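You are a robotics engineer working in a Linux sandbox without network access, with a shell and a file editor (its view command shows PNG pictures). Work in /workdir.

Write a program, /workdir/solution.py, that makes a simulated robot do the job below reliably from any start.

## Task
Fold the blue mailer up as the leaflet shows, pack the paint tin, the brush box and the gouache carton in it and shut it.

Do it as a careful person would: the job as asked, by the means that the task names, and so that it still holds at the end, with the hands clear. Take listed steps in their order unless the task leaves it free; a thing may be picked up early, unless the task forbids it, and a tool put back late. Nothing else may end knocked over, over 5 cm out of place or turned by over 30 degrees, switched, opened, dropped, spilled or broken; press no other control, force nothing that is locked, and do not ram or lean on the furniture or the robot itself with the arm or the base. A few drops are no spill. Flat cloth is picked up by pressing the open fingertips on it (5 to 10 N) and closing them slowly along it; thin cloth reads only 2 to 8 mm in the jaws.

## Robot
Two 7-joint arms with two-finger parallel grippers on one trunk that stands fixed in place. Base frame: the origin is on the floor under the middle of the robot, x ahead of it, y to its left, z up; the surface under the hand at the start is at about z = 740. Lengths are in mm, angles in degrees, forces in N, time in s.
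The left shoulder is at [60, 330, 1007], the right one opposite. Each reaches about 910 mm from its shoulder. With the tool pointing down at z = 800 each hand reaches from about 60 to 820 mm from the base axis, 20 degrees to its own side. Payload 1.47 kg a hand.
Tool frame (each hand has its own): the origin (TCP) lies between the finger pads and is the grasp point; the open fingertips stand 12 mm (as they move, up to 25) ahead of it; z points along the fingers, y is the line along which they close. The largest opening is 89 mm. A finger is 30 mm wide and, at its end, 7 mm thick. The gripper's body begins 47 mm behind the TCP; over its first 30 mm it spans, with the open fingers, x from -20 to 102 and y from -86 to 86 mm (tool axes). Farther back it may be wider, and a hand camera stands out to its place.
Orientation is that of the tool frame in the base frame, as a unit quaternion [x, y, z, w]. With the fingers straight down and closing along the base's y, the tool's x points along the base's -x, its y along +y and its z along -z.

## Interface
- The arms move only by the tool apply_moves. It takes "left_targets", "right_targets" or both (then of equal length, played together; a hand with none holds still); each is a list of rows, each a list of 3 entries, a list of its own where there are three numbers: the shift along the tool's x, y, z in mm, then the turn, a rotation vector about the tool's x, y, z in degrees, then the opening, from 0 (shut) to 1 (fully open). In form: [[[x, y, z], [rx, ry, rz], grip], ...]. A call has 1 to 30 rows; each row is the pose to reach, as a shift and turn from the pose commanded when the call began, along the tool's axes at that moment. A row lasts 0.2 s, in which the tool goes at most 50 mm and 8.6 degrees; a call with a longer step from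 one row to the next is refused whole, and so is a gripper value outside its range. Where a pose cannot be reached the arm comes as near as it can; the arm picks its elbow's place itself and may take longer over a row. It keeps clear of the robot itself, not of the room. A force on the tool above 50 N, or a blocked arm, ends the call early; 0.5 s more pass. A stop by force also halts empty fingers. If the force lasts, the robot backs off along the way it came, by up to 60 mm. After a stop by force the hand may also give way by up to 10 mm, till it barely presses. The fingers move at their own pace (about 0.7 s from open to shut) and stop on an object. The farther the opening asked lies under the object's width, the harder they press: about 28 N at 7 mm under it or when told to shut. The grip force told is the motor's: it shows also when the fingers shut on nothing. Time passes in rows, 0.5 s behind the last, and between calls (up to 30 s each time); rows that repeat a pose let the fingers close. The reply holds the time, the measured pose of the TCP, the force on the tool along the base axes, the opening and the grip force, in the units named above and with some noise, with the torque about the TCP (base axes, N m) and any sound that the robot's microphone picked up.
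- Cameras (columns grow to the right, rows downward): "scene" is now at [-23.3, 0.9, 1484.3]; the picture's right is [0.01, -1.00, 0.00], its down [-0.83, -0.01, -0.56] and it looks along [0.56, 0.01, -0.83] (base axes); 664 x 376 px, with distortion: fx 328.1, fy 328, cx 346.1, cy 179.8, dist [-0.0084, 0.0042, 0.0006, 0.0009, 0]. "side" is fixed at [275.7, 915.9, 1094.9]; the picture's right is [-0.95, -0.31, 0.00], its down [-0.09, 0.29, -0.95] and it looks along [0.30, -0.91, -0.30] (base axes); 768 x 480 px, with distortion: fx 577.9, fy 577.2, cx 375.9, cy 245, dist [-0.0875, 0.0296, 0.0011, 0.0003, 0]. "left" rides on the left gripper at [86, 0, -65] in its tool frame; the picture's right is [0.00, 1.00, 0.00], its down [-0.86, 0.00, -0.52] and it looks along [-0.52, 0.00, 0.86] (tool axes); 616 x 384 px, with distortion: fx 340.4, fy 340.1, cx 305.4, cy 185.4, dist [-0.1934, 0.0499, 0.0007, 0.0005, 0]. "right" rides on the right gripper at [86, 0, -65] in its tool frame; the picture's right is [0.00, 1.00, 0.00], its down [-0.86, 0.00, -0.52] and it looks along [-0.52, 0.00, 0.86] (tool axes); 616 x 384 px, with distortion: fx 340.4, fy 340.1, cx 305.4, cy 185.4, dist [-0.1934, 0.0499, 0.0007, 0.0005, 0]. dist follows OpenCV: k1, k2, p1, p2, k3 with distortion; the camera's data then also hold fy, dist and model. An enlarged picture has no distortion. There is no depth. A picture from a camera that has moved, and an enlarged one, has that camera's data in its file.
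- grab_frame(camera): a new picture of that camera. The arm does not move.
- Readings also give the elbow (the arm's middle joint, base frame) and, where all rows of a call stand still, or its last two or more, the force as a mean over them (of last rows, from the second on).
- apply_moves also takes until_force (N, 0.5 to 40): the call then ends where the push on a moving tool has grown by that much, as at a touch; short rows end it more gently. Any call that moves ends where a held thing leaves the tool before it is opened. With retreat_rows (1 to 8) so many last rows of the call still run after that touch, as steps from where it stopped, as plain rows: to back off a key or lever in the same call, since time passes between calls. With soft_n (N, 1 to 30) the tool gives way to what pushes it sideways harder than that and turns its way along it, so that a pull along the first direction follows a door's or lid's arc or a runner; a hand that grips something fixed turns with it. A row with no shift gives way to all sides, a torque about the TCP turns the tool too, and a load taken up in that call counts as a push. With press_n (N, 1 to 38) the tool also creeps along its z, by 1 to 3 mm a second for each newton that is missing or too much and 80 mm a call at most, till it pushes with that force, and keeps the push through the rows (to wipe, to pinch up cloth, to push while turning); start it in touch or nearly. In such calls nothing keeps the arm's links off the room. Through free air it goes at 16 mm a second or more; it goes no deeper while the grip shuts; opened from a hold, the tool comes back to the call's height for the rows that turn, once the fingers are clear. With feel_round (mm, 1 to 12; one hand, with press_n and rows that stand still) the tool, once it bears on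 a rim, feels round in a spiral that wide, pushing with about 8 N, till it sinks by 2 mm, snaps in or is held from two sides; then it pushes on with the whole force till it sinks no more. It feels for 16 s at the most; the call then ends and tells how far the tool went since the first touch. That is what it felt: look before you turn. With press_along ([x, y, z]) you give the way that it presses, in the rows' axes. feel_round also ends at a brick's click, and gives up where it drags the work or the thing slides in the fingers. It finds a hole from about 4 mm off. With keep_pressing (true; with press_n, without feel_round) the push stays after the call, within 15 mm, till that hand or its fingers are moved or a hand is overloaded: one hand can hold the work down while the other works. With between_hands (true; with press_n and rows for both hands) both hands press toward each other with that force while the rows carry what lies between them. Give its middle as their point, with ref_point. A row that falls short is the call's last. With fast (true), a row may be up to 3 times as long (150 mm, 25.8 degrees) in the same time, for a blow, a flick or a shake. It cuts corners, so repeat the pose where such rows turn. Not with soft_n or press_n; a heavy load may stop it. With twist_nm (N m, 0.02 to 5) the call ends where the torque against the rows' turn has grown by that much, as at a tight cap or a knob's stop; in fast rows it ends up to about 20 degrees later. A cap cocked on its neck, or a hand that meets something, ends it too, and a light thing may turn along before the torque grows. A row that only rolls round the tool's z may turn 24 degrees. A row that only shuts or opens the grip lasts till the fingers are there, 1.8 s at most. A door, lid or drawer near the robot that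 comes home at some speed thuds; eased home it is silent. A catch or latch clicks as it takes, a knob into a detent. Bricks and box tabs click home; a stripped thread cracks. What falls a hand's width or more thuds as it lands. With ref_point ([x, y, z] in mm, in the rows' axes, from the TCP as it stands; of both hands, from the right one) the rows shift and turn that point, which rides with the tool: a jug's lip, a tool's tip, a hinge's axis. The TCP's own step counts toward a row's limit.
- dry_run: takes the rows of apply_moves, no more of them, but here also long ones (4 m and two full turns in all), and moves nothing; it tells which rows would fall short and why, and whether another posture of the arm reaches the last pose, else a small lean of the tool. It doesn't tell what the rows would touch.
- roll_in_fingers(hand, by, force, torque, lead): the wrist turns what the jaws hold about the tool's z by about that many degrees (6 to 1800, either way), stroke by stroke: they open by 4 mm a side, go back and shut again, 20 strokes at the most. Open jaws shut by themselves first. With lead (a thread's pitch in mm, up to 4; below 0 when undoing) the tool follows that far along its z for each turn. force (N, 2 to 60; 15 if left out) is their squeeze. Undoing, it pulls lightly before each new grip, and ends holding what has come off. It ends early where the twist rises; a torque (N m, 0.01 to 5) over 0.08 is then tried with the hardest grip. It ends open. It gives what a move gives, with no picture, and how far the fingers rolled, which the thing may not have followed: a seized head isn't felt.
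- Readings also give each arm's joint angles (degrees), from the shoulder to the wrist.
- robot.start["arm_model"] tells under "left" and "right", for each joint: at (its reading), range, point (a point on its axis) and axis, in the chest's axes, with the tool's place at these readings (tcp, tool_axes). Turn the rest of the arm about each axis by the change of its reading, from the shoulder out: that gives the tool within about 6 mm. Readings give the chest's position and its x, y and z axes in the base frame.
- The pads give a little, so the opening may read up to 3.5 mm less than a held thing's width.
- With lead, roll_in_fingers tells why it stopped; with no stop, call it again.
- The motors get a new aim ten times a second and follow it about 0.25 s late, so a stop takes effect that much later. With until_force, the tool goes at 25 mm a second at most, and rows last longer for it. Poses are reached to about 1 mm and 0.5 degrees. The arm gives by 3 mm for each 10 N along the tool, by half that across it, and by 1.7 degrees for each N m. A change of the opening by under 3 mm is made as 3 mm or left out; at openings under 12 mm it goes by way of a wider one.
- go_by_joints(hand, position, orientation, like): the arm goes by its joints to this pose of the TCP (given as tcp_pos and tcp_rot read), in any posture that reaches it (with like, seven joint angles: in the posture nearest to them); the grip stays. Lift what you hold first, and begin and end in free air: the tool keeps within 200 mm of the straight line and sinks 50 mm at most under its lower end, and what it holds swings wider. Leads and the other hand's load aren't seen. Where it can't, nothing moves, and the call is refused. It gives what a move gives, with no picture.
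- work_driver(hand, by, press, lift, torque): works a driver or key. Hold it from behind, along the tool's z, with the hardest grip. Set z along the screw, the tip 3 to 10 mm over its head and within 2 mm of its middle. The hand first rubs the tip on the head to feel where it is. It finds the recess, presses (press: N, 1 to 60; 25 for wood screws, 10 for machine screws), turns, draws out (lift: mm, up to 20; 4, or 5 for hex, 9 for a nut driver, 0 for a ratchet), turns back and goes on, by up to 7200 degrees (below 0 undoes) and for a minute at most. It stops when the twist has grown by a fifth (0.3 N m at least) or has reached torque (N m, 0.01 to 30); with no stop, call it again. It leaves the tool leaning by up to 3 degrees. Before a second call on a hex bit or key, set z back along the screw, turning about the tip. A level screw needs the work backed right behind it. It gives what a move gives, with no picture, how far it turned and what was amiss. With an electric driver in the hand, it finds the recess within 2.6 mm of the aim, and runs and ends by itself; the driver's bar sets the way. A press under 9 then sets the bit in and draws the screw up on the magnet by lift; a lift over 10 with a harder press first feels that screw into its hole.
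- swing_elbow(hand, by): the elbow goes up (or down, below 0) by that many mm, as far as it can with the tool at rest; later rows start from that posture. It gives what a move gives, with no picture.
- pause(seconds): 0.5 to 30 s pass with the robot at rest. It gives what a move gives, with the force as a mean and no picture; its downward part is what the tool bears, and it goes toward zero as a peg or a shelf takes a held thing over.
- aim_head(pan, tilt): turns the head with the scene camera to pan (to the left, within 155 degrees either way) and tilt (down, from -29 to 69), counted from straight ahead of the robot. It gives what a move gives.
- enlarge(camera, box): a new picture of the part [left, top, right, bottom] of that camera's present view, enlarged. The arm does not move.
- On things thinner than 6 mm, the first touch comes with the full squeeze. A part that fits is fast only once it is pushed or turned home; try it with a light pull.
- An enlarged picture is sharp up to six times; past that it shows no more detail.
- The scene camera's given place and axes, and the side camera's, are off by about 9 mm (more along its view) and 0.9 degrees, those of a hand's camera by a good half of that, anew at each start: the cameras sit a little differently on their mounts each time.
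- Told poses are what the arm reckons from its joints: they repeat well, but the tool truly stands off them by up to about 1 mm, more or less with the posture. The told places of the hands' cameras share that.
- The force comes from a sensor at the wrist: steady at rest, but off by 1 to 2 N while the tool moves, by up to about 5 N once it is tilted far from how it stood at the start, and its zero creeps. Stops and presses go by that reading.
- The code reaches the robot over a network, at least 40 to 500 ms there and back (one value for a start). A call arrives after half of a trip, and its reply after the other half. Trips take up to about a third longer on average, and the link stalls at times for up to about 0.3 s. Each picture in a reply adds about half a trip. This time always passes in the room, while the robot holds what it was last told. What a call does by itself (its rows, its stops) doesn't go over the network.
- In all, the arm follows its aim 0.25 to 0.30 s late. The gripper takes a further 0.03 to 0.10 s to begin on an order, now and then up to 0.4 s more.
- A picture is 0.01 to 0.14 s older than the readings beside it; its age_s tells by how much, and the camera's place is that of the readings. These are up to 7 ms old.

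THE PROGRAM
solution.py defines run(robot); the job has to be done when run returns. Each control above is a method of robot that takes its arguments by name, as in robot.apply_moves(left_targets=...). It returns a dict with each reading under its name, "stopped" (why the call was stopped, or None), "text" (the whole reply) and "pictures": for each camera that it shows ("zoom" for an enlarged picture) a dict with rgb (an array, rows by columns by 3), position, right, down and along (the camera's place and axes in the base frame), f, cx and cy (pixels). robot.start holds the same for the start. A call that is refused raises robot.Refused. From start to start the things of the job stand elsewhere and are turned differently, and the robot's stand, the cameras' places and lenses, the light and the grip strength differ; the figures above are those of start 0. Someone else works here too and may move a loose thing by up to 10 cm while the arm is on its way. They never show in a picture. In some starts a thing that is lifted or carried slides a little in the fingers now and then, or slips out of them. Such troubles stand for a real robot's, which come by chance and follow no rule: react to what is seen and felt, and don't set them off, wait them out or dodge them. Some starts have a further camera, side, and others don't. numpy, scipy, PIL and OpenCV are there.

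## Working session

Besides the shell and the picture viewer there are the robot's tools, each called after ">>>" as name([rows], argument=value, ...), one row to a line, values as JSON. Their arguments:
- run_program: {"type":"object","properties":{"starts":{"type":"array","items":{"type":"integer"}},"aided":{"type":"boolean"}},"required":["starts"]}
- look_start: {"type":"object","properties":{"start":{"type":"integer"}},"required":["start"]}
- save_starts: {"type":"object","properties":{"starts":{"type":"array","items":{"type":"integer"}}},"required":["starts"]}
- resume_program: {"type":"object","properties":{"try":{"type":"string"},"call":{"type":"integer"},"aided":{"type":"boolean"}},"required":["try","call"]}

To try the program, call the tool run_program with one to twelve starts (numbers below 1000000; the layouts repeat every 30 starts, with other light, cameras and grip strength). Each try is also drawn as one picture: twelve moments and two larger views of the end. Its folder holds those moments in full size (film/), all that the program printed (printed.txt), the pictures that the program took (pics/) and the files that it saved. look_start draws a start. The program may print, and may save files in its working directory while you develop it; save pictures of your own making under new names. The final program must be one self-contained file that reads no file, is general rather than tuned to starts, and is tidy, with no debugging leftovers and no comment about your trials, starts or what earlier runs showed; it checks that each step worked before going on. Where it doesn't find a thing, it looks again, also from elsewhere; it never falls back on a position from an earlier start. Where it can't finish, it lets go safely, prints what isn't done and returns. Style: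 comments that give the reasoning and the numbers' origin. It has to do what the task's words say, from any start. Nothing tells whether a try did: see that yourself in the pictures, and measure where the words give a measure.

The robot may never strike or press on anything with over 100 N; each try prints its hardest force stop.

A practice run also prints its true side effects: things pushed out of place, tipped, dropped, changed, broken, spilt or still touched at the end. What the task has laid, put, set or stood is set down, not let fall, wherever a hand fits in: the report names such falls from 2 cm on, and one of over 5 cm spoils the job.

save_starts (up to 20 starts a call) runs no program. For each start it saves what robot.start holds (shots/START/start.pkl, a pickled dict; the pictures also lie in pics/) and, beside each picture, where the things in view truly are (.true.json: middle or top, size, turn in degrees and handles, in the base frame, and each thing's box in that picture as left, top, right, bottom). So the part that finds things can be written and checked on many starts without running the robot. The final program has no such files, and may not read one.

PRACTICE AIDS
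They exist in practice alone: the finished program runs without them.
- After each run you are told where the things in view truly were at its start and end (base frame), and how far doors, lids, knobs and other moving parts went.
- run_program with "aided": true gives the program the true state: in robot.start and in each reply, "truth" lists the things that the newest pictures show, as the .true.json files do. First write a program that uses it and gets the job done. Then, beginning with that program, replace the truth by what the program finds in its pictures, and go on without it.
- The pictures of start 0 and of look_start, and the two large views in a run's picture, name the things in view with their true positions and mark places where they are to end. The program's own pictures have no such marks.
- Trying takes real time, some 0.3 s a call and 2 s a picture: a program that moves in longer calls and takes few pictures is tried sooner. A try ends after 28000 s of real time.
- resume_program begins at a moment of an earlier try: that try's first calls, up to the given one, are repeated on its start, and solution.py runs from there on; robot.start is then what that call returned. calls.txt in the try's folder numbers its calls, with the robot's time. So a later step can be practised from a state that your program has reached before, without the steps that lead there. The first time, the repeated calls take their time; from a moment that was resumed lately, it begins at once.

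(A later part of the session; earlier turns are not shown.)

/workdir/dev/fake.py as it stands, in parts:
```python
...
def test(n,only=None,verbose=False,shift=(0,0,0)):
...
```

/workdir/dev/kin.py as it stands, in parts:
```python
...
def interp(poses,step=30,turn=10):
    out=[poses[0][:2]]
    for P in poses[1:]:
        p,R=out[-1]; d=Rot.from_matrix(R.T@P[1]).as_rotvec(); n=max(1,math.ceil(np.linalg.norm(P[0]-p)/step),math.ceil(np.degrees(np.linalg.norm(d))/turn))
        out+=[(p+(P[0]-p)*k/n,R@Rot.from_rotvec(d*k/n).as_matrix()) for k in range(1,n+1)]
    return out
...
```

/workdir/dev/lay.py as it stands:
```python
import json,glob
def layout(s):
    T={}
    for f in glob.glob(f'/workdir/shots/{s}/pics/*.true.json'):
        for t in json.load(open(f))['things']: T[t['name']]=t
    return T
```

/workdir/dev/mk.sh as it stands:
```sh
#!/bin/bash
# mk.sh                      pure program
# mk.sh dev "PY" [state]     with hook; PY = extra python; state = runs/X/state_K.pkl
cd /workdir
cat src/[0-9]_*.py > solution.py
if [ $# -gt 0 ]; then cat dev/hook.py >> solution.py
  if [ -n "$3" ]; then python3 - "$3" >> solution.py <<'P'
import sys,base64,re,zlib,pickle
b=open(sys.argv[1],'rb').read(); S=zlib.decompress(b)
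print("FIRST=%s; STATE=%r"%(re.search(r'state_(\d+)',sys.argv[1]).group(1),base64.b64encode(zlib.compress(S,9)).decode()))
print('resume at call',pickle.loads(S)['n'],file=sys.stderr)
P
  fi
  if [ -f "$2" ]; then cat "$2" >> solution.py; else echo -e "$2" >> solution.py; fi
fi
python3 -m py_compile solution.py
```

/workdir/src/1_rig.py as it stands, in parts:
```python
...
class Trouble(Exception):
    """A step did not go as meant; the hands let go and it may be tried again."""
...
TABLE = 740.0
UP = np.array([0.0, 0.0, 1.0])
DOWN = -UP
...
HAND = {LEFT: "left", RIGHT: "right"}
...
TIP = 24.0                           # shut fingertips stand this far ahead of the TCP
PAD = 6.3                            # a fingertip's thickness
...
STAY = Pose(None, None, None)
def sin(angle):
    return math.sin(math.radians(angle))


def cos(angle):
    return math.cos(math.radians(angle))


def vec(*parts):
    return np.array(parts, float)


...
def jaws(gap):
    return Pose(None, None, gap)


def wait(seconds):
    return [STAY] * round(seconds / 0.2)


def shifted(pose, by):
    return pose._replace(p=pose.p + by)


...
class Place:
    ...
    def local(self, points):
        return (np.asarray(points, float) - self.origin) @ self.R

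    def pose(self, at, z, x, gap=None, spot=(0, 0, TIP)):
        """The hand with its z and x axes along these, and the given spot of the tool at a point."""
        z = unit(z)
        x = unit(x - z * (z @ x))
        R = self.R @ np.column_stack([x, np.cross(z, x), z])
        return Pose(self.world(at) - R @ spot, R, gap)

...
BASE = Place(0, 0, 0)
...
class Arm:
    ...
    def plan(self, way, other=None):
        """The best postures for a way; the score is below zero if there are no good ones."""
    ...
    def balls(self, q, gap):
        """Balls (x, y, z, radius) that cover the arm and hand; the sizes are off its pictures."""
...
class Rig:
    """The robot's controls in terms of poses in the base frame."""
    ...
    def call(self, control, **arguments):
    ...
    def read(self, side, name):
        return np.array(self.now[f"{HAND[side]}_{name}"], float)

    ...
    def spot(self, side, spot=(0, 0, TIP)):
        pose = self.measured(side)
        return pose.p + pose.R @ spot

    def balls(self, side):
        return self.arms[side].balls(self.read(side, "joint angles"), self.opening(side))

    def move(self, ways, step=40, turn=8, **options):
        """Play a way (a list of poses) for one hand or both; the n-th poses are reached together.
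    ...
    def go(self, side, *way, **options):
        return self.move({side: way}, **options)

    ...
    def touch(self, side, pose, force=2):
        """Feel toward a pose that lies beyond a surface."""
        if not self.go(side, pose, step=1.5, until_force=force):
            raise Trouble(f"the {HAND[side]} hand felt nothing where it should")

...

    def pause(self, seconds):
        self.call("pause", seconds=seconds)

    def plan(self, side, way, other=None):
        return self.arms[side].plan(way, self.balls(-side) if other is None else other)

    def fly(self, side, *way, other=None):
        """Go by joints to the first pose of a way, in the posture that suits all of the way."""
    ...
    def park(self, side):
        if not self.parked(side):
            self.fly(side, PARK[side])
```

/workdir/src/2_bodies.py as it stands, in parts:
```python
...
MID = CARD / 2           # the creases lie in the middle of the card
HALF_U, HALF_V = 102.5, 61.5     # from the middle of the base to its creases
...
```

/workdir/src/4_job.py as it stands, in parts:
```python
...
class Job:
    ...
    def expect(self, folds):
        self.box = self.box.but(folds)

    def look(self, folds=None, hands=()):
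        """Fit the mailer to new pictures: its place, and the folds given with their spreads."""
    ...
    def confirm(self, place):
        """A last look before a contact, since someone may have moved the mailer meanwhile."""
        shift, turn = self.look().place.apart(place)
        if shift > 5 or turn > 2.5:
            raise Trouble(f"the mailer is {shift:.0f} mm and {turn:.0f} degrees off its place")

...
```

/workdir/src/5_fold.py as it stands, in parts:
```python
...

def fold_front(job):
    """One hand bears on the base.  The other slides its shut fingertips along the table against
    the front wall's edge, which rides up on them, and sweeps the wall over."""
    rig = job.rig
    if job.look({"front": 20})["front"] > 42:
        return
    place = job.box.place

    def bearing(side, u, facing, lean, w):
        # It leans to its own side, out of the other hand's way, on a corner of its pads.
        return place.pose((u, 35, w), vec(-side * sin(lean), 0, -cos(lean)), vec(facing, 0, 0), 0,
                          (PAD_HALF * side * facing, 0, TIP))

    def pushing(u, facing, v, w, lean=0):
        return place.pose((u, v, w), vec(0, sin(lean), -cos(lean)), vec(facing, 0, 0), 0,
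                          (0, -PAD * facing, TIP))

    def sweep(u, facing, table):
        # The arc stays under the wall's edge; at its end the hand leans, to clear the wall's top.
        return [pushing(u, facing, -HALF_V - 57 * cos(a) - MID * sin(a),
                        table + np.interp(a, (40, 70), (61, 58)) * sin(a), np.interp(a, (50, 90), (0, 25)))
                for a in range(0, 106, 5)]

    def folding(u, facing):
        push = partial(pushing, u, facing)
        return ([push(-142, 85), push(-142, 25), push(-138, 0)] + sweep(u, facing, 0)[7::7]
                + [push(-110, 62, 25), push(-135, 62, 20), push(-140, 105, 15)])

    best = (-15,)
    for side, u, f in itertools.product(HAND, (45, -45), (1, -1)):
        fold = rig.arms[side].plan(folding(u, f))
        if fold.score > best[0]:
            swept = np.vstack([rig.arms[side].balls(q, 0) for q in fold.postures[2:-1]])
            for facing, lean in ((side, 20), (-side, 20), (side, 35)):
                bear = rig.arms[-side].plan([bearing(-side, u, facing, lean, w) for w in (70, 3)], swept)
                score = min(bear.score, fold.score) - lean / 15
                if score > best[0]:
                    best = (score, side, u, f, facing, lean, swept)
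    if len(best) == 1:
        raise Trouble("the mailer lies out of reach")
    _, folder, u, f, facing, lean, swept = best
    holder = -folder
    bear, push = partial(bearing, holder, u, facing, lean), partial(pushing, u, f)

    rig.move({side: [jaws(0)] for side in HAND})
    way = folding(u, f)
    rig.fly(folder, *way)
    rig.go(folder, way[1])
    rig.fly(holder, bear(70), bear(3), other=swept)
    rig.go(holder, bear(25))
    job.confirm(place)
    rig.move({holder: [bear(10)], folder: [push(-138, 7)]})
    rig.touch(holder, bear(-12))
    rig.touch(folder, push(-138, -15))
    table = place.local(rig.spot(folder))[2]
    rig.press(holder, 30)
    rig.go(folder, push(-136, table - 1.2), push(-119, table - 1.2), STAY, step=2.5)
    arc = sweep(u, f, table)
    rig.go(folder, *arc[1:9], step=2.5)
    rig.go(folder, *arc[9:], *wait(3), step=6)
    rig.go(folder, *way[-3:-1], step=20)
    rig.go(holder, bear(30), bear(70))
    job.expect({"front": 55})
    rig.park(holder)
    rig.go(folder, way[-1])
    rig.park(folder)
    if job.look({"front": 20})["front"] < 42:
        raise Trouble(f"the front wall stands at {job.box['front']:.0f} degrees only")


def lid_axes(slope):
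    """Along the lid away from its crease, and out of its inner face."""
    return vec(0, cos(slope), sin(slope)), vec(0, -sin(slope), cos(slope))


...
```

```bash
cd /workdir; cat runs/051_start0/printed.txt | cut -c1-200; sed -n 24,60p runs/051_start0/calls.txt | cut -c1-200
```

```text
   fit 4 s0.74 (524,230,-120) e(14,4,0)
   fit 24 s0.99 (511,227,-120) e(1,1,0)
== 0 finding the mailer n=24 t=39 
   fit 25 s1.00 (511,227,-120) e(1,1,0) front=1/0
   fit 31 s1.00 (511,227,-120) e(1,1,-0)
   STOP 36 stopped in row 10 (left hand): the force on the tool passed its limit at 50 N (the readings are from after the stop); the commande
Trouble in folding up the front wall: stopped in row 10 (left hand): the force on the tool passed its limit at 50 N (the readings are from after the stop); the commanded pose is now the measured one.
   fit 43 s1.00 (515,225,-120) e(1,0,0) front=1/-0
   fit 49 s1.00 (516,226,-120) e(2,1,0)
   STOP 54 stopped in row 9 (left hand): the force on the tool passed its limit at 50 N (the readings are from after the stop); the commanded
Trouble in folding up the front wall: stopped in row 9 (left hand): the force on the tool passed its limit at 50 N (the readings are from after the stop); the commanded pose is now the measured one.
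   fit 61 s1.00 (519,224,-120) e(1,1,0) front=1/-0
   fit 67 s1.00 (519,224,-120) e(1,1,0)
   STOP 73 stopped in row 3 (right hand): the force on the tool passed its limit at 50 N (the readings are from after the stop); the commande
Trouble in folding up the front wall: stopped in row 3 (right hand): the force on the tool passed its limit at 50 N (the readings are from after the stop); the commanded pose is now the measured one.
   fit 80 s1.00 (526,227,-119) e(0,1,0) front=1/0
   fit 86 s1.00 (527,227,-119) e(1,1,0)
   fit 99 s1.00 (529,226,-119) e(1,1,0) front=3/3
Trouble in folding up the front wall: the front wall stands at 3 degrees only.
Not done: folding up the front wall, folding up the back wall, folding in the left back ear, folding in the left front ear, folding in the right back ear, folding in the right front ear, locking the r
FW=3
24 39.0 s go_by_joints
25 39.8 s enlarge
26 43.4 s apply_moves
27 46.1 s go_by_joints
28 47.2 s apply_moves
29 49.7 s go_by_joints
30 50.9 s apply_moves
31 51.1 s enlarge
32 52.3 s apply_moves
33 54.4 s apply_moves
34 56.4 s apply_moves
35 58.8 s apply_moves
36 61.6 s apply_moves
37 62.6 s apply_moves
38 64.6 s apply_moves
39 65.6 s apply_moves
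40 67.6 s apply_moves
41 70.4 s go_by_joints
42 72.7 s go_by_joints
43 72.9 s enlarge
44 75.0 s apply_moves
45 78.5 s go_by_joints
46 80.5 s apply_moves
47 82.9 s go_by_joints
48 84.1 s apply_moves
49 84.3 s enlarge
50 85.5 s apply_moves
51 87.5 s apply_moves
52 89.7 s apply_moves
53 92.0 s apply_moves
54 94.5 s apply_moves
55 95.5 s apply_moves
56 97.5 s apply_moves
57 98.5 s apply_moves
58 100.5 s apply_moves
59 103.3 s go_by_joints
60 106.4 s go_by_joints
```

```bash
cd /workdir; cat dev/fake.py; cat dev/t16.py; cat dev/lib.py | head -60
```

```text
exec(open('/workdir/dev/lib.py').read())
class Fake(StartOnly):
    def __init__(s,n):
        super().__init__(n); r=Rig(s); s.arms=r.arms; s.q={k:r.read(k,'joint angles') for k in HAND}; s.cmd=dict(r.told); s.t=0; s.stat={}; s.job=None; s.f=0; s.via=0
    def low(s,k,v):
        if v<s.stat.get(k,(999,))[0]: s.stat[k]=(v,s.t)
    def check(s,side,kind):
        a=s.arms[side]; q=s.q[side]; B=a.balls(q,s.cmd[side].gap)
        s.low('jnt',np.minimum(q-a.low,a.high-q).min()); s.low('elb',q[3]-25)
        s.low('arm'+kind,clearance(B,s.arms[-side].balls(s.q[-side],s.cmd[-side].gap)))
        s.low('wall',(B[:,1]-B[:,3]).min()+480); s.low('tab',(B[:-8,2]-B[:-8,3]).min()-TABLE)
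        if s.job.room is not None:
            tall=s.job.room.balls[s.job.room.balls[:,2]>TABLE+70]
            if len(tall): s.low('leaf',clearance(B,tall)+15)
            if kind=='F': s.low('boxF',clearance(B,s.job.box.balls()))
    def reply(s,stopped=None,text=''):
        o=dict(stopped=stopped,text=text,time_s=s.t); s.f=2-s.f
        for k,h in HAND.items():
            p,R,g=s.cmd[k]; o.update({h+'_tcp_pos':p,h+'_tcp_rot':Rotation.from_matrix(R).as_quat(),h+'_opening':4.5 if g<1 else g+(5 if round(g) in (31,21,47) else 0),h+'_joint angles':s.q[k],h+'_force':vec(s.t*3%17,0,0)})
        return o
    def apply_moves(s,until_force=None,**k):
        T={side:k[h+'_targets'] for side,h in HAND.items() if h+'_targets' in k}; n=len(next(iter(T.values()))); c0=dict(s.cmd); text=''; stop=None
        if until_force and until_force<5: n=max(1,int(n*0.45 if until_force==2 else n*0.75)); stop='as much as was asked'
        for i in range(n):
            for side,rows in T.items():
                d,r,g=rows[i]; p,R,_=c0[side]; P=Pose(p+R@d,R@Rotation.from_rotvec(np.radians(r)).as_matrix(),g*FULL); assert 0<=g<=1,g
                assert np.linalg.norm(P.p-s.cmd[side].p)<=50 and np.linalg.norm(turn_of(P.R.T@s.cmd[side].R))<8.6
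                q=s.arms[side].reach(P,s.q[side])
                if q is None: text='hand out of reach'; continue
                s.q[side]=q; s.cmd[side]=P
                if abs(P.gap-10)<0.01: text+='\nheard: click, click'
            if i%3==0 or i==n-1:
                for side in T: s.check(side,'')
        s.t+=0.2*n+1; return s.reply(stop,text)
    def go_by_joints(s,hand,position,orientation,like):
        side=LEFT if hand=='left' else RIGHT; q0=s.q[side]; q1=np.array(like)
        for q in np.linspace(q0,q1,int(abs(q1-q0).max()/8)+3): s.q[side]=q; s.check(side,'F')
        s.cmd[side]=Pose(np.array(position),Rotation.from_quat(orientation).as_matrix(),s.cmd[side].gap); s.t+=2+abs(q1-q0).max()/60; return s.reply()
    def pause(s,seconds): s.t+=seconds+0.5; return s.reply()
    def aim_head(s,**k): return s.reply()
NAMES={'red':'paint tin','green':'brush box','white':'gouache carton'}
def test(n,only=None,verbose=False,shift=(0,0,0)):
    global find,fit
    r=Fake(n); job=Job(r); r.job=job; T=layout(n); m=T['blue mailer']
    job.box=Mailer(*m['centre'][:2],m['yaw']); v=job.eyes.view('scene',r.start['pictures']['scene']); job.room=Room([v],job.box)
    job.box=Mailer(*(vec(*m['centre'][:2],m['yaw'])+shift))
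    job.rig.things=lambda:[job.box.balls(),job.room.balls]
    job.look=lambda *a,**k: job.box
    job.eyes.grab=lambda c:None
    def find(job,g):
        t=T.get(NAMES[g.colour]) or T['goods board']; return g.but(dict(x=t['centre'][0],y=t['centre'][1],yaw=t['yaw'],z=757)),None
    fit=lambda b,*a,**k: Fit(b,1,{})
    for side in (RIGHT,LEFT): job.rig.park(side)
    LIM=dict(jnt=6,elb=0,arm=5,armF=5,wall=0,tab=5,leaf=10,boxF=5); out=[]; t0=time.time()
    for name,step in STEPS[1:only]:
        r.stat={}
        try: step(job)
        except Trouble as t: out.append(f'{name}: TROUBLE {t}'); break
        bad={k:round(v[0]) for k,v in r.stat.items() if verbose or v[0]<LIM[k]}
        if bad: out.append(f'{name[-22:]}: {bad}'.replace("'",''))
    print(n,f't={r.t:.0f} cpu={time.time()-t0:.0f}',' '.join(f'({p.x:.0f},{p.y:.0f},{p.yaw:.0f})' for p in job.places.values()),*out,sep='\n   ' if verbose else ' | ',flush=True)
if __name__=='__main__':
    for n in sys.argv[1:]: test(int(n),verbose=len(sys.argv)==2)
import sys; __name__='x'; exec(open('/workdir/dev/fake.py').read())
for n in sys.argv[2:]: test(int(n),int(sys.argv[1]))
import glob,json,pickle,time,sys
exec(compile(''.join(open(_f).read() for _f in sorted(glob.glob('/workdir/src/[0-9]_*.py'))),'/workdir/solution.py','exec'))
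from PIL import Image
np.set_printoptions(precision=1,suppress=True,linewidth=200)
exec(open('/workdir/dev/lay.py').read())
class StartOnly:
    Refused=type('Refused',(Exception,),{})
    def __init__(s,n): s.start=pickle.load(open(f'/workdir/shots/{n}/start.pkl','rb'))
def overlay(view,body,scale=1,all_=False):
    im=np.clip(view.raw*(140/np.median(view.raw))**0.7,0,255).astype(np.uint8); im[view.open<0.5]=im[view.open<0.5]*0.75
    im=cv2.resize(im,None,fx=scale,fy=scale,interpolation=cv2.INTER_CUBIC)
    F=body.faces(); pairs,n=view.rim(F); P=view.project(np.vstack(F))
    px=lambda p:tuple(int(c*16) for c in (p+0.5)*scale-0.5)
    if all_:
        for i in view.shown(F): cv2.polylines(im,[np.array([px(p) for p in view.project(F[i])],np.int32)],True,(255,160,0),1,cv2.LINE_AA,4)
    if len(pairs):
        m=P[pairs].mean(1); d=view.edges(body.colour,m,n,4)
        for a,e in zip(m,d): cv2.circle(im,px(a),18,(255,0,0) if np.isnan(e) else (255,255,0) if abs(e)>1.5 else (0,255,0),-1,cv2.LINE_AA,4)
    return im
def sheet(ims,cols,w,out='/workdir/view/m.png',labels=None):
    h=int(w*0.6); W=np.zeros((h*((len(ims)+cols-1)//cols),w*cols,3),np.uint8)
    for i,im in enumerate(ims):
        s=min(w/im.shape[1],h/im.shape[0]); im=cv2.resize(im,(int(im.shape[1]*s),int(im.shape[0]*s)),interpolation=cv2.INTER_AREA)
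        if labels: cv2.putText(im,str(labels[i]),(3,13),0,0.45,(255,255,0),1,cv2.LINE_AA)
        W[h*(i//cols):,w*(i%cols):][:im.shape[0],:im.shape[1]]=im
    Image.fromarray(W).save(out)
import zlib
def load(p): return pickle.loads(zlib.decompress(open(p,'rb').read()))
def unpack_view(d,mounts,colours):
    v=object.__new__(View); v.camera=d['camera']; v.raw=cv2.imdecode(np.frombuffer(d['png'],np.uint8),-1).astype(np.float32); v.told=d['told']; v.focal=d['focal']; v.centre=d['centre']; v.lens=d['lens']; v.open=cv2.imdecode(np.frombuffer(d['open'],np.uint8),-1).astype(np.float32)/255
    v.remount(mounts[v.camera]); v.balance(colours[v.camera]); return v
def room_pic(room,view):
    im=sample(view.raw,view.project(room.grid)); im=np.clip(im*(140/np.median(view.raw))**0.7,0,255).astype(np.uint8)
    im=cv2.resize(im,None,fx=2,fy=2); 
    for m,c in (((room.inside>0).astype(np.uint8),(0,255,0)),(room.taken,(255,0,0))):
        cs,_=cv2.findContours(cv2.resize(m,None,fx=2,fy=2,interpolation=cv2.INTER_NEAREST),cv2.RETR_LIST,cv2.CHAIN_APPROX_NONE); cv2.drawContours(im,cs,-1,c,1)
    return np.ascontiguousarray(im[::-1,::-1])

def getlook(p):
    D=load(p); V=[unpack_view(d,D['mounts'],D['colours']) for d in D['views']]
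    b={'blue':Mailer(0,0,0),'red':TIN,'green':BRUSH_BOX,'white':CARTON}[D['kind']]
    return D,V,b.but(D['prior']),b.but(D['found'])
```

```bash
cd /workdir; python3 - <<'P'
s=open('src/1_rig.py').read()
s=s.replace('''    def pause(self, seconds):
        self.call("pause"''','''    def exert(self, forces):
        """Shift hands that point down and touch something, till their sensors read these forces.

        An arm gives by 0.3 mm a newton along the fingers, and by about 1 mm across them.
        """
        for _ in range(6):
            missing = {side: force - self.read(side, "force") for side, force in forces.items()}
            if max(np.linalg.norm(error) for error in missing.values()) < 3:
                return
            self.move({side: [shifted(self.told[side], -np.clip(error * (0.7, 0.7, 0.3), -6, 6)), STAY, STAY]
                       for side, error in missing.items()}, step=3)

    def pause(self, seconds):
        self.call("pause"''')
open('src/1_rig.py','w').write(s)
s=open('src/5_fold.py').read()
a=s.index('def fold_front(job):'); b=s.index('def lid_axes')
new='''def fold_front(job):
    """One hand bears on the base.  The other pushes its shut fingertips against the front wall's
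    edge, lifts that by friction, and sweeps the wall over."""
    rig = job.rig
    if job.look({"front": 20})["front"] > 42:
        return
    place = job.box.place

    def bearing(u, toward, lean, facing, w):
        # It leans out of the other hand's way, and bears on the long edge of the lower fingertip.
        out = vec(sin(toward), cos(toward), 0)
        return place.pose((u, 35, w), -out * sin(lean) + DOWN * cos(lean), facing * np.cross(UP, out), 0,
                          (0, -PAD * facing, TIP))

    def pushing(u, facing, v, w, lean=0):
        return place.pose((u, v, w), vec(0, sin(lean), -cos(lean)), vec(facing, 0, 0), 0,
                          (0, -PAD * facing, TIP))

    def sweep(u, facing, table, radius=57):
        # The arc stays under the wall's edge; at its end the hand leans, to clear the wall's top.
        return [pushing(u, facing, -HALF_V - np.interp(a, (20, 50), (radius, 57)) * cos(a) - MID * sin(a),
                        table + np.interp(a, (40, 70), (61, 58)) * sin(a), np.interp(a, (50, 90), (0, 25)))
                for a in range(0, 106, 5)]

    def folding(u, facing):
        push = partial(pushing, u, facing)
        return ([push(-142, 85), push(-142, 25), push(-138, 0)] + sweep(u, facing, 0)[7::7]
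                + [push(-110, 62, 25), push(-135, 62, 20), push(-140, 105, 15)])

    best = (-15,)
    for side, u, facing in itertools.product(HAND, (45, -45), (1, -1)):
        fold = rig.arms[side].plan(folding(u, facing))
        if fold.score > best[0]:
            swept = np.vstack([rig.arms[side].balls(q, 0) for q in fold.postures[2:-1]])
            for stance in ((-90 * side, 8, -side), (-90 * side, 25, -side), (-45 * side, 25, -side),
                           (0, 15, 1), (0, 15, -1)):
                bear = rig.arms[-side].plan([bearing(u, *stance, w) for w in (70, 3)], swept)
                if min(bear.score, fold.score) - stance[1] / 15 > best[0]:
                    best = (min(bear.score, fold.score) - stance[1] / 15, side, u, facing, stance, swept)
    if len(best) == 1:
        raise Trouble("the mailer lies out of reach")
    _, folder, u, facing, stance, swept = best
    holder = -folder
    bear, push = partial(bearing, u, *stance), partial(pushing, u, facing)

    rig.move({side: [jaws(0)] for side in HAND})
    way = folding(u, facing)
    rig.fly(folder, *way)
    rig.go(folder, way[1])
    rig.fly(holder, bear(70), bear(3), other=swept)
    rig.go(holder, bear(25))
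    job.confirm(place)
    rig.move({holder: [bear(10), STAY, STAY], folder: [push(-138, 7)]})
    unloaded = {side: rig.read(side, "force") for side in HAND}
    rig.touch(holder, bear(-12))
    rig.touch(folder, push(-138, -15))
    table = place.local(rig.spot(folder))[2]
    # Friction is 0.45, and the edge takes 3.5 N to lift: so it is pushed with 14 N.  The holder
    # pulls against half of that, and the table takes the rest.
    holding = {holder: unloaded[holder] + place.R @ (0, 7, 28)}
    rig.exert(holding)
    rig.go(folder, push(-136, table - 1), push(-125, table - 1), STAY, STAY, step=2.5)
    rig.exert({**holding, folder: unloaded[folder] + place.R @ (0, -14, 2)})
    told = rig.told[folder]
    arc = sweep(u, facing, table, -HALF_V - place.local(told.p)[1] - PAD)
    rig.go(folder, *arc[1:9], step=2.5)
    rig.go(folder, *arc[9:], *wait(3), step=6)
    rig.go(folder, *way[-3:-1], step=20)
    rig.go(holder, bear(30), bear(70))
    job.expect({"front": 55})
    rig.park(holder)
    rig.go(folder, way[-1])
    rig.park(folder)
    if job.look({"front": 20})["front"] < 42:
        raise Trouble(f"the front wall stands at {job.box['front']:.0f} degrees only")


'''
s=s[:a]+new+s[b:]
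open('src/5_fold.py','w').write(s)
P
cat > /tmp/t.py <<'P'
exec(open('/workdir/dev/lib.py').read())
# which finger is lower, which way does the camera face?
for toward,facing in ((90,1),(-90,-1),(0,1),(0,-1),(45,1)):
    out=vec(sin(toward),cos(toward),0); lean=20
    P=BASE.pose((0,0,0),-out*sin(lean)+DOWN*cos(lean),facing*np.cross(UP,out),0,(0,-PAD*facing,TIP))
    print(toward,facing,P.R[:,0],P.R[:,1],[ (P.p+P.R@(0,s*PAD,TIP))[2]-TABLE for s in (-1,1)])
P
export OMP_NUM_THREADS=1; python3 /tmp/t.py
```

```text
90 1 [-0.  1.  0.] [ 0.9  0.  -0.3] [np.float64(0.0), np.float64(-4.309453805903445)]
-90 -1 [0. 1. 0.] [ 0.9 -0.   0.3] [np.float64(-4.309453805903445), np.float64(0.0)]
0 1 [-1.  0.  0.] [ 0.   0.9 -0.3] [np.float64(0.0), np.float64(-4.309453805903445)]
0 -1 [1. 0. 0.] [ 0.  -0.9  0.3] [np.float64(-4.309453805903445), np.float64(0.0)]
45 1 [-0.7  0.7 -0. ] [ 0.7  0.7 -0.3] [np.float64(0.0), np.float64(-4.309453805903445)]
```

```bash
cd /workdir; python3 - <<'P'
s=open('src/5_fold.py').read()
s=s.replace('''facing * np.cross(UP, out), 0,
                          (0, -PAD * facing, TIP))''','''facing * np.cross(UP, out), 0,
                          (0, PAD * facing, TIP))''')
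open('src/5_fold.py','w').write(s)
P
export OMP_NUM_THREADS=1; sed -i 's/^        s.t+=0.2\*n+1; return/        s.t+=0.2*n+1; return/' dev/fake.py
cat > /tmp/t.py <<'P'
import sys; __name__='x'; exec(open('/workdir/dev/fake.py').read())
Rig.exert=lambda s,f:None
for n in sys.argv[2:]: test(int(n),int(sys.argv[1]))
P
cp /tmp/t.py dev/t16.py; sed -i 's/^def test(n,only=None/Rig.exert=lambda s,f:None\ndef test(n,only=None/' dev/fake.py
(python3 dev/t16.py 2 $(seq 0 14) > /tmp/a & python3 dev/t16.py 2 $(seq 15 29) > /tmp/b; wait; cat /tmp/a /tmp/b); dev/mk.sh dev "LAST=2; TRIES=1" runs/051_start0/state_1.pkl
```

```text
0 | t=50 cpu=2 | 
1 | t=51 cpu=2 | 
2 | t=49 cpu=1 | 
3 | t=49 cpu=4 | 
4 | t=50 cpu=4 |  | ding up the front wall: {arm: 4}
5 | t=49 cpu=4 | 
6 | t=49 cpu=2 | 
7 | t=49 cpu=3 | 
8 | t=50 cpu=3 | 
9 | t=54 cpu=3 | 
10 | t=57 cpu=5 | 
11 | t=50 cpu=2 | 
12 | t=51 cpu=3 |  | ding up the front wall: {arm: -1}
13 | t=50 cpu=6 | 
14 | t=54 cpu=3 | 
15 | t=54 cpu=2 | 
16 | t=51 cpu=2 | 
17 | t=55 cpu=2 | 
18 | t=54 cpu=1 | 
19 | t=49 cpu=4 | 
20 | t=49 cpu=2 | 
21 | t=54 cpu=2 | 
22 | t=51 cpu=3 | 
23 | t=50 cpu=2 |  | ding up the front wall: {arm: -19, armF: -16}
24 | t=54 cpu=2 | 
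25 | t=49 cpu=2 | 
26 | t=55 cpu=2 | 
27 | t=49 cpu=2 | 
28 | t=49 cpu=2 | 
29 | t=56 cpu=3 | resume at call 24
```

>>> resume_program(try="051_start0", call=24, aided=true)

```text
start 0: the program ran to its end; ended at 95 s after 27 calls; force stops 0; side effects: none; picture: runs/054_start0/film.png
truly, at the start (base frame, mm): blue mailer middle [510.0, 226.0, 741.0], turned -120.0 degrees; paint tin middle [546.0, -226.0, 757.0], turned -57.0 degrees; blue mailer inside top [514.0, 224.0, 743.0], turned -120.0 degrees; brush box middle [480.0, -268.0, 757.0], turned -57.0 degrees; gouache carton middle [424.0, -304.0, 757.0], turned -57.0 degrees; blue mailer right front ear middle [365.0, 163.0, 741.0], turned to -0.0 degrees (shut 90.0, open 0.0); blue mailer right outer wall middle [441.0, 107.0, 741.0], turned to 0.0 degrees (shut 90.0, open 0.0); blue mailer right wall top middle [422.0, 74.0, 741.0], turned to 0.0 degrees (shut 90.0, open 0.0); blue mailer front wall middle [427.0, 274.0, 741.0], turned to 0.0 degrees (shut 90.0, open 0.0); goods board middle [487.0, -264.0, 744.0], turned -57.0 degrees; blue mailer right inner wall middle [404.0, 42.0, 741.0], turned to 0.0 degrees (shut 90.0, open 0.0); blue mailer right back ear middle [529.0, 69.0, 741.0], turned to 0.0 degrees (shut 90.0, open 0.0); blue mailer back wall middle [594.0, 178.0, 741.0], turned to -0.0 degrees (shut 90.0, open 0.0); blue mailer left front ear middle [492.0, 384.0, 741.0], turned to -0.0 degrees (shut 90.0, open 0.0); blue mailer left outer wall middle [579.0, 346.0, 741.0], turned to 0.0 degrees (shut 90.0, open 0.0); blue mailer right lid wing middle [617.0, 29.0, 741.0], turned to 0.0 degrees (shut 90.0, open 0.0)
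truly, at the end (base frame, mm): blue mailer middle [508.0, 228.0, 741.0], turned -120.0 degrees; paint tin middle [546.0, -226.0, 757.0], turned -57.0 degrees; blue mailer inside top [511.0, 226.0, 743.0], turned -120.0 degrees; brush box middle [480.0, -268.0, 757.0], turned -57.0 degrees; gouache carton middle [424.0, -304.0, 757.0], turned -57.0 degrees; blue mailer left front ear middle [502.0, 378.0, 769.0], turned to -0.0 degrees (shut 90.0, open 0.0); goods board middle [487.0, -264.0, 744.0], turned -57.0 degrees; blue mailer front wall middle [438.0, 268.0, 770.0], turned to 56.0 degrees (shut 90.0, open 0.0); blue mailer left wall top middle [596.0, 380.0, 742.0], turned to -0.0 degrees (shut 90.0, open 0.0); blue mailer left inner wall middle [614.0, 412.0, 742.0], turned to -0.0 degrees (shut 90.0, open 0.0); blue mailer left outer wall middle [577.0, 347.0, 742.0], turned to 0.0 degrees (shut 90.0, open 0.0); blue mailer right front ear middle [375.0, 157.0, 769.0], turned to 0.0 degrees (shut 90.0, open 0.0); blue mailer left back ear middle [654.0, 291.0, 742.0], turned to 0.0 degrees (shut 90.0, open 0.0); blue mailer right inner wall middle [401.0, 43.0, 742.0], turned to -0.0 degrees (shut 90.0, open 0.0)
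truly, parts that move: blue mailer right front ear turns from 90 (shut) to 0 (open) degrees: -0 at the start, -0 to -0 on the way, 0 at the end; blue mailer right outer wall turns from 90 (shut) to 0 (open) degrees: 0 at the start, 0 to 0.1 on the way, 0 at the end; blue mailer right wall top turns from 90 (shut) to 0 (open) degrees: 0 at the start, 0 to 0 on the way, -0 at the end; blue mailer front wall turns from 90 (shut) to 0 (open) degrees: 0 at the start, 0 to 102.7 on the way, 56 at the end; blue mailer right inner wall turns from 90 (shut) to 0 (open) degrees: 0 at the start, 0 to 0 on the way, -0 at the end; blue mailer right back ear turns from 90 (shut) to 0 (open) degrees: 0 at the start, 0 to 0 on the way, 0 at the end; blue mailer back wall turns from 90 (shut) to 0 (open) degrees: -0 at the start, -0 to -0 on the way, 0 at the end; blue mailer left front ear turns from 90 (shut) to 0 (open) degrees: -0 at the start, -0 to -0 on the way, -0 at the end
   fit 25 s1.00 (511,227,-120) e(1,1,0) front=1/0
   fit 31 s1.00 (511,227,-120) e(1,1,-0)
   fit 51 s1.00 (509,229,-120) e(1,1,0) front=57/56
== 1 olding up the front wall n=51 t=95 
The mailer is folded, packed and shut.
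FW=56
```

```bash
cd /workdir; cat $(ls -d runs/*/ | tail -1)trace.txt
```

```text
26 apply 44s |  @1,-0,1 -0
27 go_by 46s |r 46,-149,84 F0,-0,-0 g0 |  @1,-0,1 -0
28 apply 48s |r 45,-148,25 F0,-0,0 g0 |  @1,-0,1 -0
29 go_by 50s |l 49,32,73 F-0,-0,-0 g0 |r 45,-148,25 F0,0,0 g0 |  @1,-0,1 -0
30 apply 52s |l 49,31,27 F-0,0,-0 g0 |r 45,-148,25 F0,0,0 g0 |  @1,-0,1 -0
32 apply 53s |l 49,31,13 F-0,-0,0 g0 |r 46,-145,7 F0,0,0 g0 |  @2,-1,1 0
33 apply 56s |l 49,31,5 F-0,0,1 g0 |r 46,-145,7 F0,-0,0 g0 |  @2,-1,1 0
34 apply 58s |l 49,30,5 F-0,0,0 g0 |r 46,-145,1 F0,0,1 g0 |  @2,-1,1 0
35 apply 59s |l 49,30,4 F-1,3,8 g0 |r 46,-145,1 F0,-0,-0 g0 |  @1,-1,1 0
36 apply 61s |l 49,30,3 F-0,4,19 g0 |r 46,-145,1 F0,-0,-0 g0 |  @1,-1,1 0
37 apply 63s |l 49,30,3 F-1,5,23 g0 |r 46,-145,1 F0,-0,-0 g0 |  @1,-1,1 0
38 apply 64s |l 49,30,3 F0,6,25 g0 |r 46,-145,1 F0,0,-0 g0 |  @1,-1,1 0
39 apply 67s |l 49,30,3 F0,6,25 g0 |r 46,-137,1 F0,-7,1 g0 |  @1,-1,1 0
40 apply 68s |l 49,30,3 F-1,6,27 g0 |r 46,-137,0 F1,-11,2 g0 |  @1,-1,1 0
41 apply 70s |l 49,30,3 F-0,7,27 g0 |r 46,-136,0 F-2,-12,0 g0 |  @1,-1,1 0
42 apply 71s |l 49,30,3 F0,6,27 g0 |r 46,-136,0 F4,-14,4 g0 |  @1,-1,1 0
43 apply 72s |l 49,30,3 F-0,7,27 g0 |r 46,-136,0 F-2,-14,2 g0 |  @1,-1,1 0
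44 apply 78s |l 49,30,3 F-0,7,27 g0 |r 46,-122,42 F2,-11,3 g0 | FW=37 @1,-1,1 0
45 apply 84s |l 49,30,3 F-0,7,27 g0 |r 44,-55,58 F-0,-3,3 g0 | FW=103 @1,-1,1 0
46 apply 86s |l 49,30,3 F-0,6,27 g0 |r 46,-141,60 F1,-1,-0 g0 | FW=56 @1,-1,1 0
47 apply 87s |l 48,31,73 F-0,-0,-0 g0 |r 45,-141,60 F1,-1,-1 g0 | FW=56 @1,-3,1 0
48 go_by 91s |r 45,-141,60 F0,-1,-1 g0 | FW=56 @1,-3,1 0
49 apply 92s |r 46,-146,104 F1,-0,-0 g0 | FW=56 @1,-3,1 0
50 go_by 95s | FW=56 @1,-3,1 0
```

```bash
cd /workdir; sed -i 's/error \* (0.7, 0.7, 0.3)/error * (0.6, 0.6, 0.3)/' src/1_rig.py; dev/mk.sh dev "LAST=10; TRIES=1" runs/054_start0/state_2.pkl
```

```text
resume at call 51
```

>>> resume_program(try="054_start0", call=51, aided=true)

```text
start 0: the program ran to its end; ended at 238 s after 54 calls; force stops 0; side effects: none; picture: runs/055_start0/film.png
truly, at the start (base frame, mm): blue mailer middle [510.0, 226.0, 741.0], turned -120.0 degrees; paint tin middle [546.0, -226.0, 757.0], turned -57.0 degrees; blue mailer inside top [514.0, 224.0, 743.0], turned -120.0 degrees; brush box middle [480.0, -268.0, 757.0], turned -57.0 degrees; gouache carton middle [424.0, -304.0, 757.0], turned -57.0 degrees; blue mailer right front ear middle [365.0, 163.0, 741.0], turned to -0.0 degrees (shut 90.0, open 0.0); blue mailer right outer wall middle [441.0, 107.0, 741.0], turned to 0.0 degrees (shut 90.0, open 0.0); blue mailer right wall top middle [422.0, 74.0, 741.0], turned to 0.0 degrees (shut 90.0, open 0.0); blue mailer front wall middle [427.0, 274.0, 741.0], turned to 0.0 degrees (shut 90.0, open 0.0); goods board middle [487.0, -264.0, 744.0], turned -57.0 degrees; blue mailer right inner wall middle [404.0, 42.0, 741.0], turned to 0.0 degrees (shut 90.0, open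 0.0); blue mailer right back ear middle [529.0, 69.0, 741.0], turned to 0.0 degrees (shut 90.0, open 0.0); blue mailer back wall middle [594.0, 178.0, 741.0], turned to -0.0 degrees (shut 90.0, open 0.0); blue mailer left front ear middle [492.0, 384.0, 741.0], turned to -0.0 degrees (shut 90.0, open 0.0); blue mailer left outer wall middle [579.0, 346.0, 741.0], turned to 0.0 degrees (shut 90.0, open 0.0); blue mailer right lid wing middle [617.0, 29.0, 741.0], turned to 0.0 degrees (shut 90.0, open 0.0)
truly, at the end (base frame, mm): blue mailer middle [475.0, 297.0, 741.0], turned -112.0 degrees; paint tin middle [546.0, -226.0, 757.0], turned -57.0 degrees; blue mailer inside top [479.0, 296.0, 743.0], turned -112.0 degrees; brush box middle [480.0, -268.0, 757.0], turned -57.0 degrees; gouache carton middle [424.0, -304.0, 757.0], turned -57.0 degrees; blue mailer left front ear middle [463.0, 415.0, 784.0], turned to 79.2 degrees (shut 90.0, open 0.0); blue mailer left lid wing middle [608.0, 371.0, 864.0], turned to -1.3 degrees (shut 90.0, open 0.0); blue mailer front wall middle [402.0, 327.0, 771.0], turned to 59.9 degrees (shut 90.0, open 0.0); goods board middle [487.0, -264.0, 744.0], turned -57.0 degrees; blue mailer left back ear middle [550.0, 380.0, 778.0], turned to 80.3 degrees (shut 90.0, open 0.0); blue mailer left outer wall middle [526.0, 425.0, 742.0], turned to 0.0 degrees (shut 90.0, open 0.0); blue mailer left wall top middle [540.0, 461.0, 742.0], turned to 0.0 degrees (shut 90.0, open 0.0); blue mailer left inner wall middle [554.0, 495.0, 742.0], turned to -0.0 degrees (shut 90.0, open 0.0); blue mailer lid middle [564.0, 262.0, 864.0], turned to -17.8 degrees (shut 90.0, open 0.0); blue mailer tuck flap middle [599.0, 248.0, 947.0], turned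 to 0.1 degrees (shut 90.0, open 0.0); blue mailer back wall middle [536.0, 273.0, 776.0], turned to 82.8 degrees (shut 90.0, open 0.0)
truly, parts that move: blue mailer right front ear turns from 90 (shut) to 0 (open) degrees: -0 at the start, -0 to -0 on the way, 0 at the end; blue mailer right outer wall turns from 90 (shut) to 0 (open) degrees: 0 at the start, 0 to 1.5 on the way, 0.3 at the end; blue mailer right wall top turns from 90 (shut) to 0 (open) degrees: 0 at the start, 0 to 0 on the way, 0 at the end; blue mailer front wall turns from 90 (shut) to 0 (open) degrees: 0 at the start, 0 to 102.8 on the way, 59.9 at the end; blue mailer right inner wall turns from 90 (shut) to 0 (open) degrees: 0 at the start, 0 to 0 on the way, 0 at the end; blue mailer right back ear turns from 90 (shut) to 0 (open) degrees: 0 at the start, -27.9 to 0.1 on the way, -27.8 at the end; blue mailer back wall turns from 90 (shut) to 0 (open) degrees: -0 at the start, -0 to 87.7 on the way, 82.8 at the end; blue mailer left front ear turns from 90 (shut) to 0 (open) degrees: -0 at the start, -0.3 to 137.2 on the way, 79.2 at the end
   fit 52 s0.99 (509,228,-120) e(1,0,0) front=57/56
   fit 55 s0.89 (509,229,-120) e(1,1,0)
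   fit 59 s0.97 (453,244,-66) e(2,1,0)
   fit 60 s0.96 (453,244,-66) e(2,1,0) back=-1/0 lid=2/-0? LW=0/0?
   fit 80 s0.74 (452,245,-66) e(2,1,0) back=89/88 lid=-17/-16 LW=-6/-1
== 2 folding up the back wall n=80 t=165 
   fit 83 s0.78 (432,228,-112) e(3,0,-0)
== 3 ing in the left back ear n=89 t=198 
== 4 ng in the left front ear n=95 t=217 
   fit 98 s0.84 (476,297,-112) e(1,0,-0)
   fit 103 s0.62 (476,298,-112) e(1,1,0) front=60/60
   fit 105 s0.50 (480,296,-113) e(5,-1,-1) front=58/60
Trouble in folding in the right back ear: the mailer does not look as it should.
Not done: folding in the right back ear, folding in the right front ear, locking the right side wall, locking the left side wall, opening the lid wide.
BW=83 FW=60 LBE=80 LFE=79 RBE=-28 lid=-18
```

```bash
cd /workdir; cat runs/055_start0/trace.txt | cut -c1-170; export OMP_NUM_THREADS=1; cat dev/vl.py; python3 dev/vl.py 055_start0 80 98 103
```

```text
53 go_by 98s |r 68,-95,130 F1,-1,-1 g0 | FW=56 @1,-0,1 -0
54 apply 100s |r 67,-94,91 F1,-1,-1 g60 | FW=56 @1,-0,1 -0
56 apply 103s |r 68,-77,42 F0,-1,-0 g60 | FW=56 @1,-0,1 -0
57 apply 104s |r 67,-75,45 F0,0,4 g3 | FW=68 @1,5,2 -0
58 apply 109s |r 105,-40,49 F2,-0,3 g3 | FW=89 @16,-57,1 54
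61 go_by 116s |l -185,210,108 F-0,1,-0 g0 |r 66,-64,49 F-1,-0,3 g3 | FW=89 @0,-2,2 -0
62 apply 118s |l -184,210,26 F-0,0,-1 g40 |r 66,-87,101 F0,-0,-1 g3 | FW=49 lid=2 @1,-3,48 -0 t11
63 apply 120s |l -119,210,26 F-2,1,-1 g40 |r 66,-87,102 F1,-1,-1 g3 | BW=2 FW=50 LLW=3 lid=2 @4,-2,50 -1 t10
64 apply 122s |l -94,210,29 F-2,1,-1 g40 |r 64,-59,49 F2,-1,4 g3 | BW=4 FW=98 LLW=9 lid=2 @0,0,6 -1 t4
65 apply 124s |l -105,209,14 F1,-2,1 g17 |r 63,-59,49 F-1,1,3 g3 | BW=4 FW=94 LLW=24 @-3,-1,2 1
66 apply 125s |l -105,209,13 F1,-1,0 g3 |r 63,-59,49 F-1,1,3 g3 | BW=2 FW=94 LLW=40 lid=-2 @-4,-1,2 1 t1
67 apply 132s |l -114,80,150 F-3,6,1 g3 |r 63,-65,49 F1,-6,6 g4 | BW=49 FW=103 LLW=-3 lid=35 @-7,-15,7 5 t5
68 apply 134s |l -111,43,151 F2,7,13 g4 |r 63,-65,49 F1,-6,6 g4 | BW=85 FW=97 LLW=-3 lid=8 @-7,-15,2 5
69 apply 136s |l -112,42,151 F-0,7,13 g3 |r 65,-94,42 F6,-11,10 g4 | BW=85 FW=59 LLW=-4 lid=7 @-7,-13,1 5
70 apply 139s |l -108,-24,114 F2,-3,28 g3 |r 60,-91,41 F-6,-1,2 g3 | FW=56 LBE=-11 lid=-36 @-8,-6,1 2
71 pause 144s |l -108,-25,110 F2,-4,16 g3 |r 60,-91,41 F-5,-1,2 g3 | FW=56 LBE=-26 LLW=-2 lid=-42 @-8,-6,1 2
72 apply 145s |l -108,-27,107 F1,-8,30 g3 |r 60,-91,41 F-5,-0,1 g3 | FW=56 LBE=-32 LLW=-2 lid=-44 @-8,-5,1 2
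73 pause 150s |l -108,-27,103 F1,-6,15 g3 |r 60,-91,41 F-6,-0,1 g3 | FW=56 LBE=-52 LLW=-2 lid=-50 @-8,-5,1 2
74 pause 154s |l -108,-27,102 F2,-5,13 g3 |r 60,-90,41 F-6,0,1 g3 | FW=56 LBE=-54 LLW=-2 lid=-50 @-7,-4,1 2
75 apply 159s |l -109,76,148 F4,1,-1 g3 |r 62,-89,41 F-3,-0,1 g3 | BW=84 FW=58 LBE=-28 LLW=-2 lid=-8 @-6,-4,4 2 t2
76 apply 161s |l -108,76,148 F4,0,-2 g3 |r 61,-65,49 F-4,0,2 g3 | BW=84 FW=90 LBE=-28 LLW=-2 RBE=-28 lid=-8 @-6,-5,4 2 t2
77 apply 163s |l -106,76,147 F-1,1,-0 g50 |r 63,-65,49 F-1,-0,3 g3 | BW=88 FW=89 LBE=-28 RBE=-28 lid=-16 @-1,-3,2 1 t1
78 apply 165s |l -217,84,176 F-0,1,-0 g50 |r 64,-65,49 F-1,-0,2 g3 | BW=88 FW=89 LBE=-28 RBE=-28 lid=-16 @-1,-3,2 -0
81 go_by 170s |r 66,-64,49 F-1,-1,4 g3 | BW=88 FW=90 RBE=-28 lid=-16 @0,-2,2 -0
82 apply 175s |r 7,-118,49 F-0,0,2 g3 | BW=84 FW=89 RBE=-28 lid=-17 @7,-29,2 -46
84 apply 176s |r 67,-64,49 F0,-0,2 g3 | BW=84 FW=89 RBE=-28 lid=-17 @1,-2,2 0
85 go_by 182s |l -204,117,86 F-1,0,-0 g0 |r 67,-63,49 F-0,-1,2 g3 | BW=84 FW=90 LBE=-28 RBE=-28 @1,-2,2 0
86 apply 184s |l -140,117,13 F-1,0,-0 g0 |r 67,-63,49 F-0,-0,2 g3 | BW=84 FW=90 LBE=-28 RBE=-28 @1,-2,2 0
87 apply 188s |l -72,19,13 F-2,-0,-0 g0 |r 67,-64,49 F0,-1,3 g3 | BW=84 FW=90 LBE=138 @3,-1,2 0
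88 pause 195s |l -72,19,13 F-1,-0,-0 g0 |r 67,-63,49 F0,-0,3 g3 | BW=84 FW=90 LBE=137 @3,-1,2 0
89 apply 198s |l -204,23,56 F-1,0,-0 g0 |r 67,-63,49 F0,-0,3 g3 | BW=83 FW=90 LBE=80 @2,-2,2 0
90 apply 198s |l -204,23,56 F-1,0,-0 g0 |r 67,-63,49 F0,-1,3 g3 | BW=83 FW=90 LBE=80 @2,-2,2 0
91 go_by 201s |l -203,-88,86 F-1,0,0 g0 |r 67,-64,49 F-0,-1,3 g3 | BW=83 FW=90 RBE=-28 @2,-2,2 0
92 apply 204s |l -141,-89,13 F-1,0,0 g0 |r 67,-64,49 F0,-0,3 g3 | BW=83 FW=90 LBE=80 RBE=-28 @2,-2,2 0
93 apply 207s |l -72,-18,13 F-2,1,-0 g0 |r 68,-63,49 F1,-0,3 g3 | BW=83 FW=90 LBE=80 LFE=137 @3,-1,2 0
94 pause 214s |l -72,-19,13 F-2,1,-0 g0 |r 68,-63,49 F1,-1,4 g3 | BW=83 FW=90 LBE=80 LFE=136 @3,-1,2 0
95 apply 217s |l -205,-23,56 F-1,-0,0 g0 |r 68,-63,49 F1,-0,3 g3 | BW=83 FW=90 LBE=80 LFE=79 RBE=-28 @3,-1,2 0
96 go_by 222s |r 68,-63,49 F1,-1,3 g3 | BW=83 FW=90 LBE=80 LFE=79 RBE=-28 lid=-17 @3,-1,2 0
97 apply 226s |r -15,-48,49 F-0,-0,2 g3 | BW=83 FW=89 LBE=80 LFE=79 RBE=-28 lid=-18 @-80,15,2 0
99 apply 228s |r 65,-79,46 F3,-2,7 g3 | BW=83 FW=69 LBE=80 LFE=79 RBE=-28 lid=-18 @1,-1,1 0
100 apply 230s |r 65,-79,46 F0,-1,-1 g60 | BW=83 FW=60 LBE=80 LFE=79 RBE=-28 lid=-18 @1,-1,1 0
101 apply 232s |r 66,-96,130 F0,-1,-1 g60 | BW=83 FW=60 LBE=80 LFE=79 RBE=-28 lid=-18 @1,-1,1 0
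102 go_by 236s | BW=83 FW=60 LBE=80 LFE=79 lid=-18 @1,-1,1 0
exec(open('/workdir/dev/lib.py').read())
# vl.py run n n n ...   overlays of saved looks
d=sorted(glob.glob(f'/workdir/runs/{sys.argv[1]}*'))[0]; ims=[]; L=[]
for n in sys.argv[2:]:
    D,V,p,f=getlook(f'{d}/look_{int(n):03d}.pkl'); ims+=[overlay(v,f,2,True) for v in V]; L+=[n]*len(V)
c=1 if len(ims)==1 else 2 if len(ims)<5 else 3
sheet(ims,c,{1:900,2:700,3:560}[c],labels=L)
```

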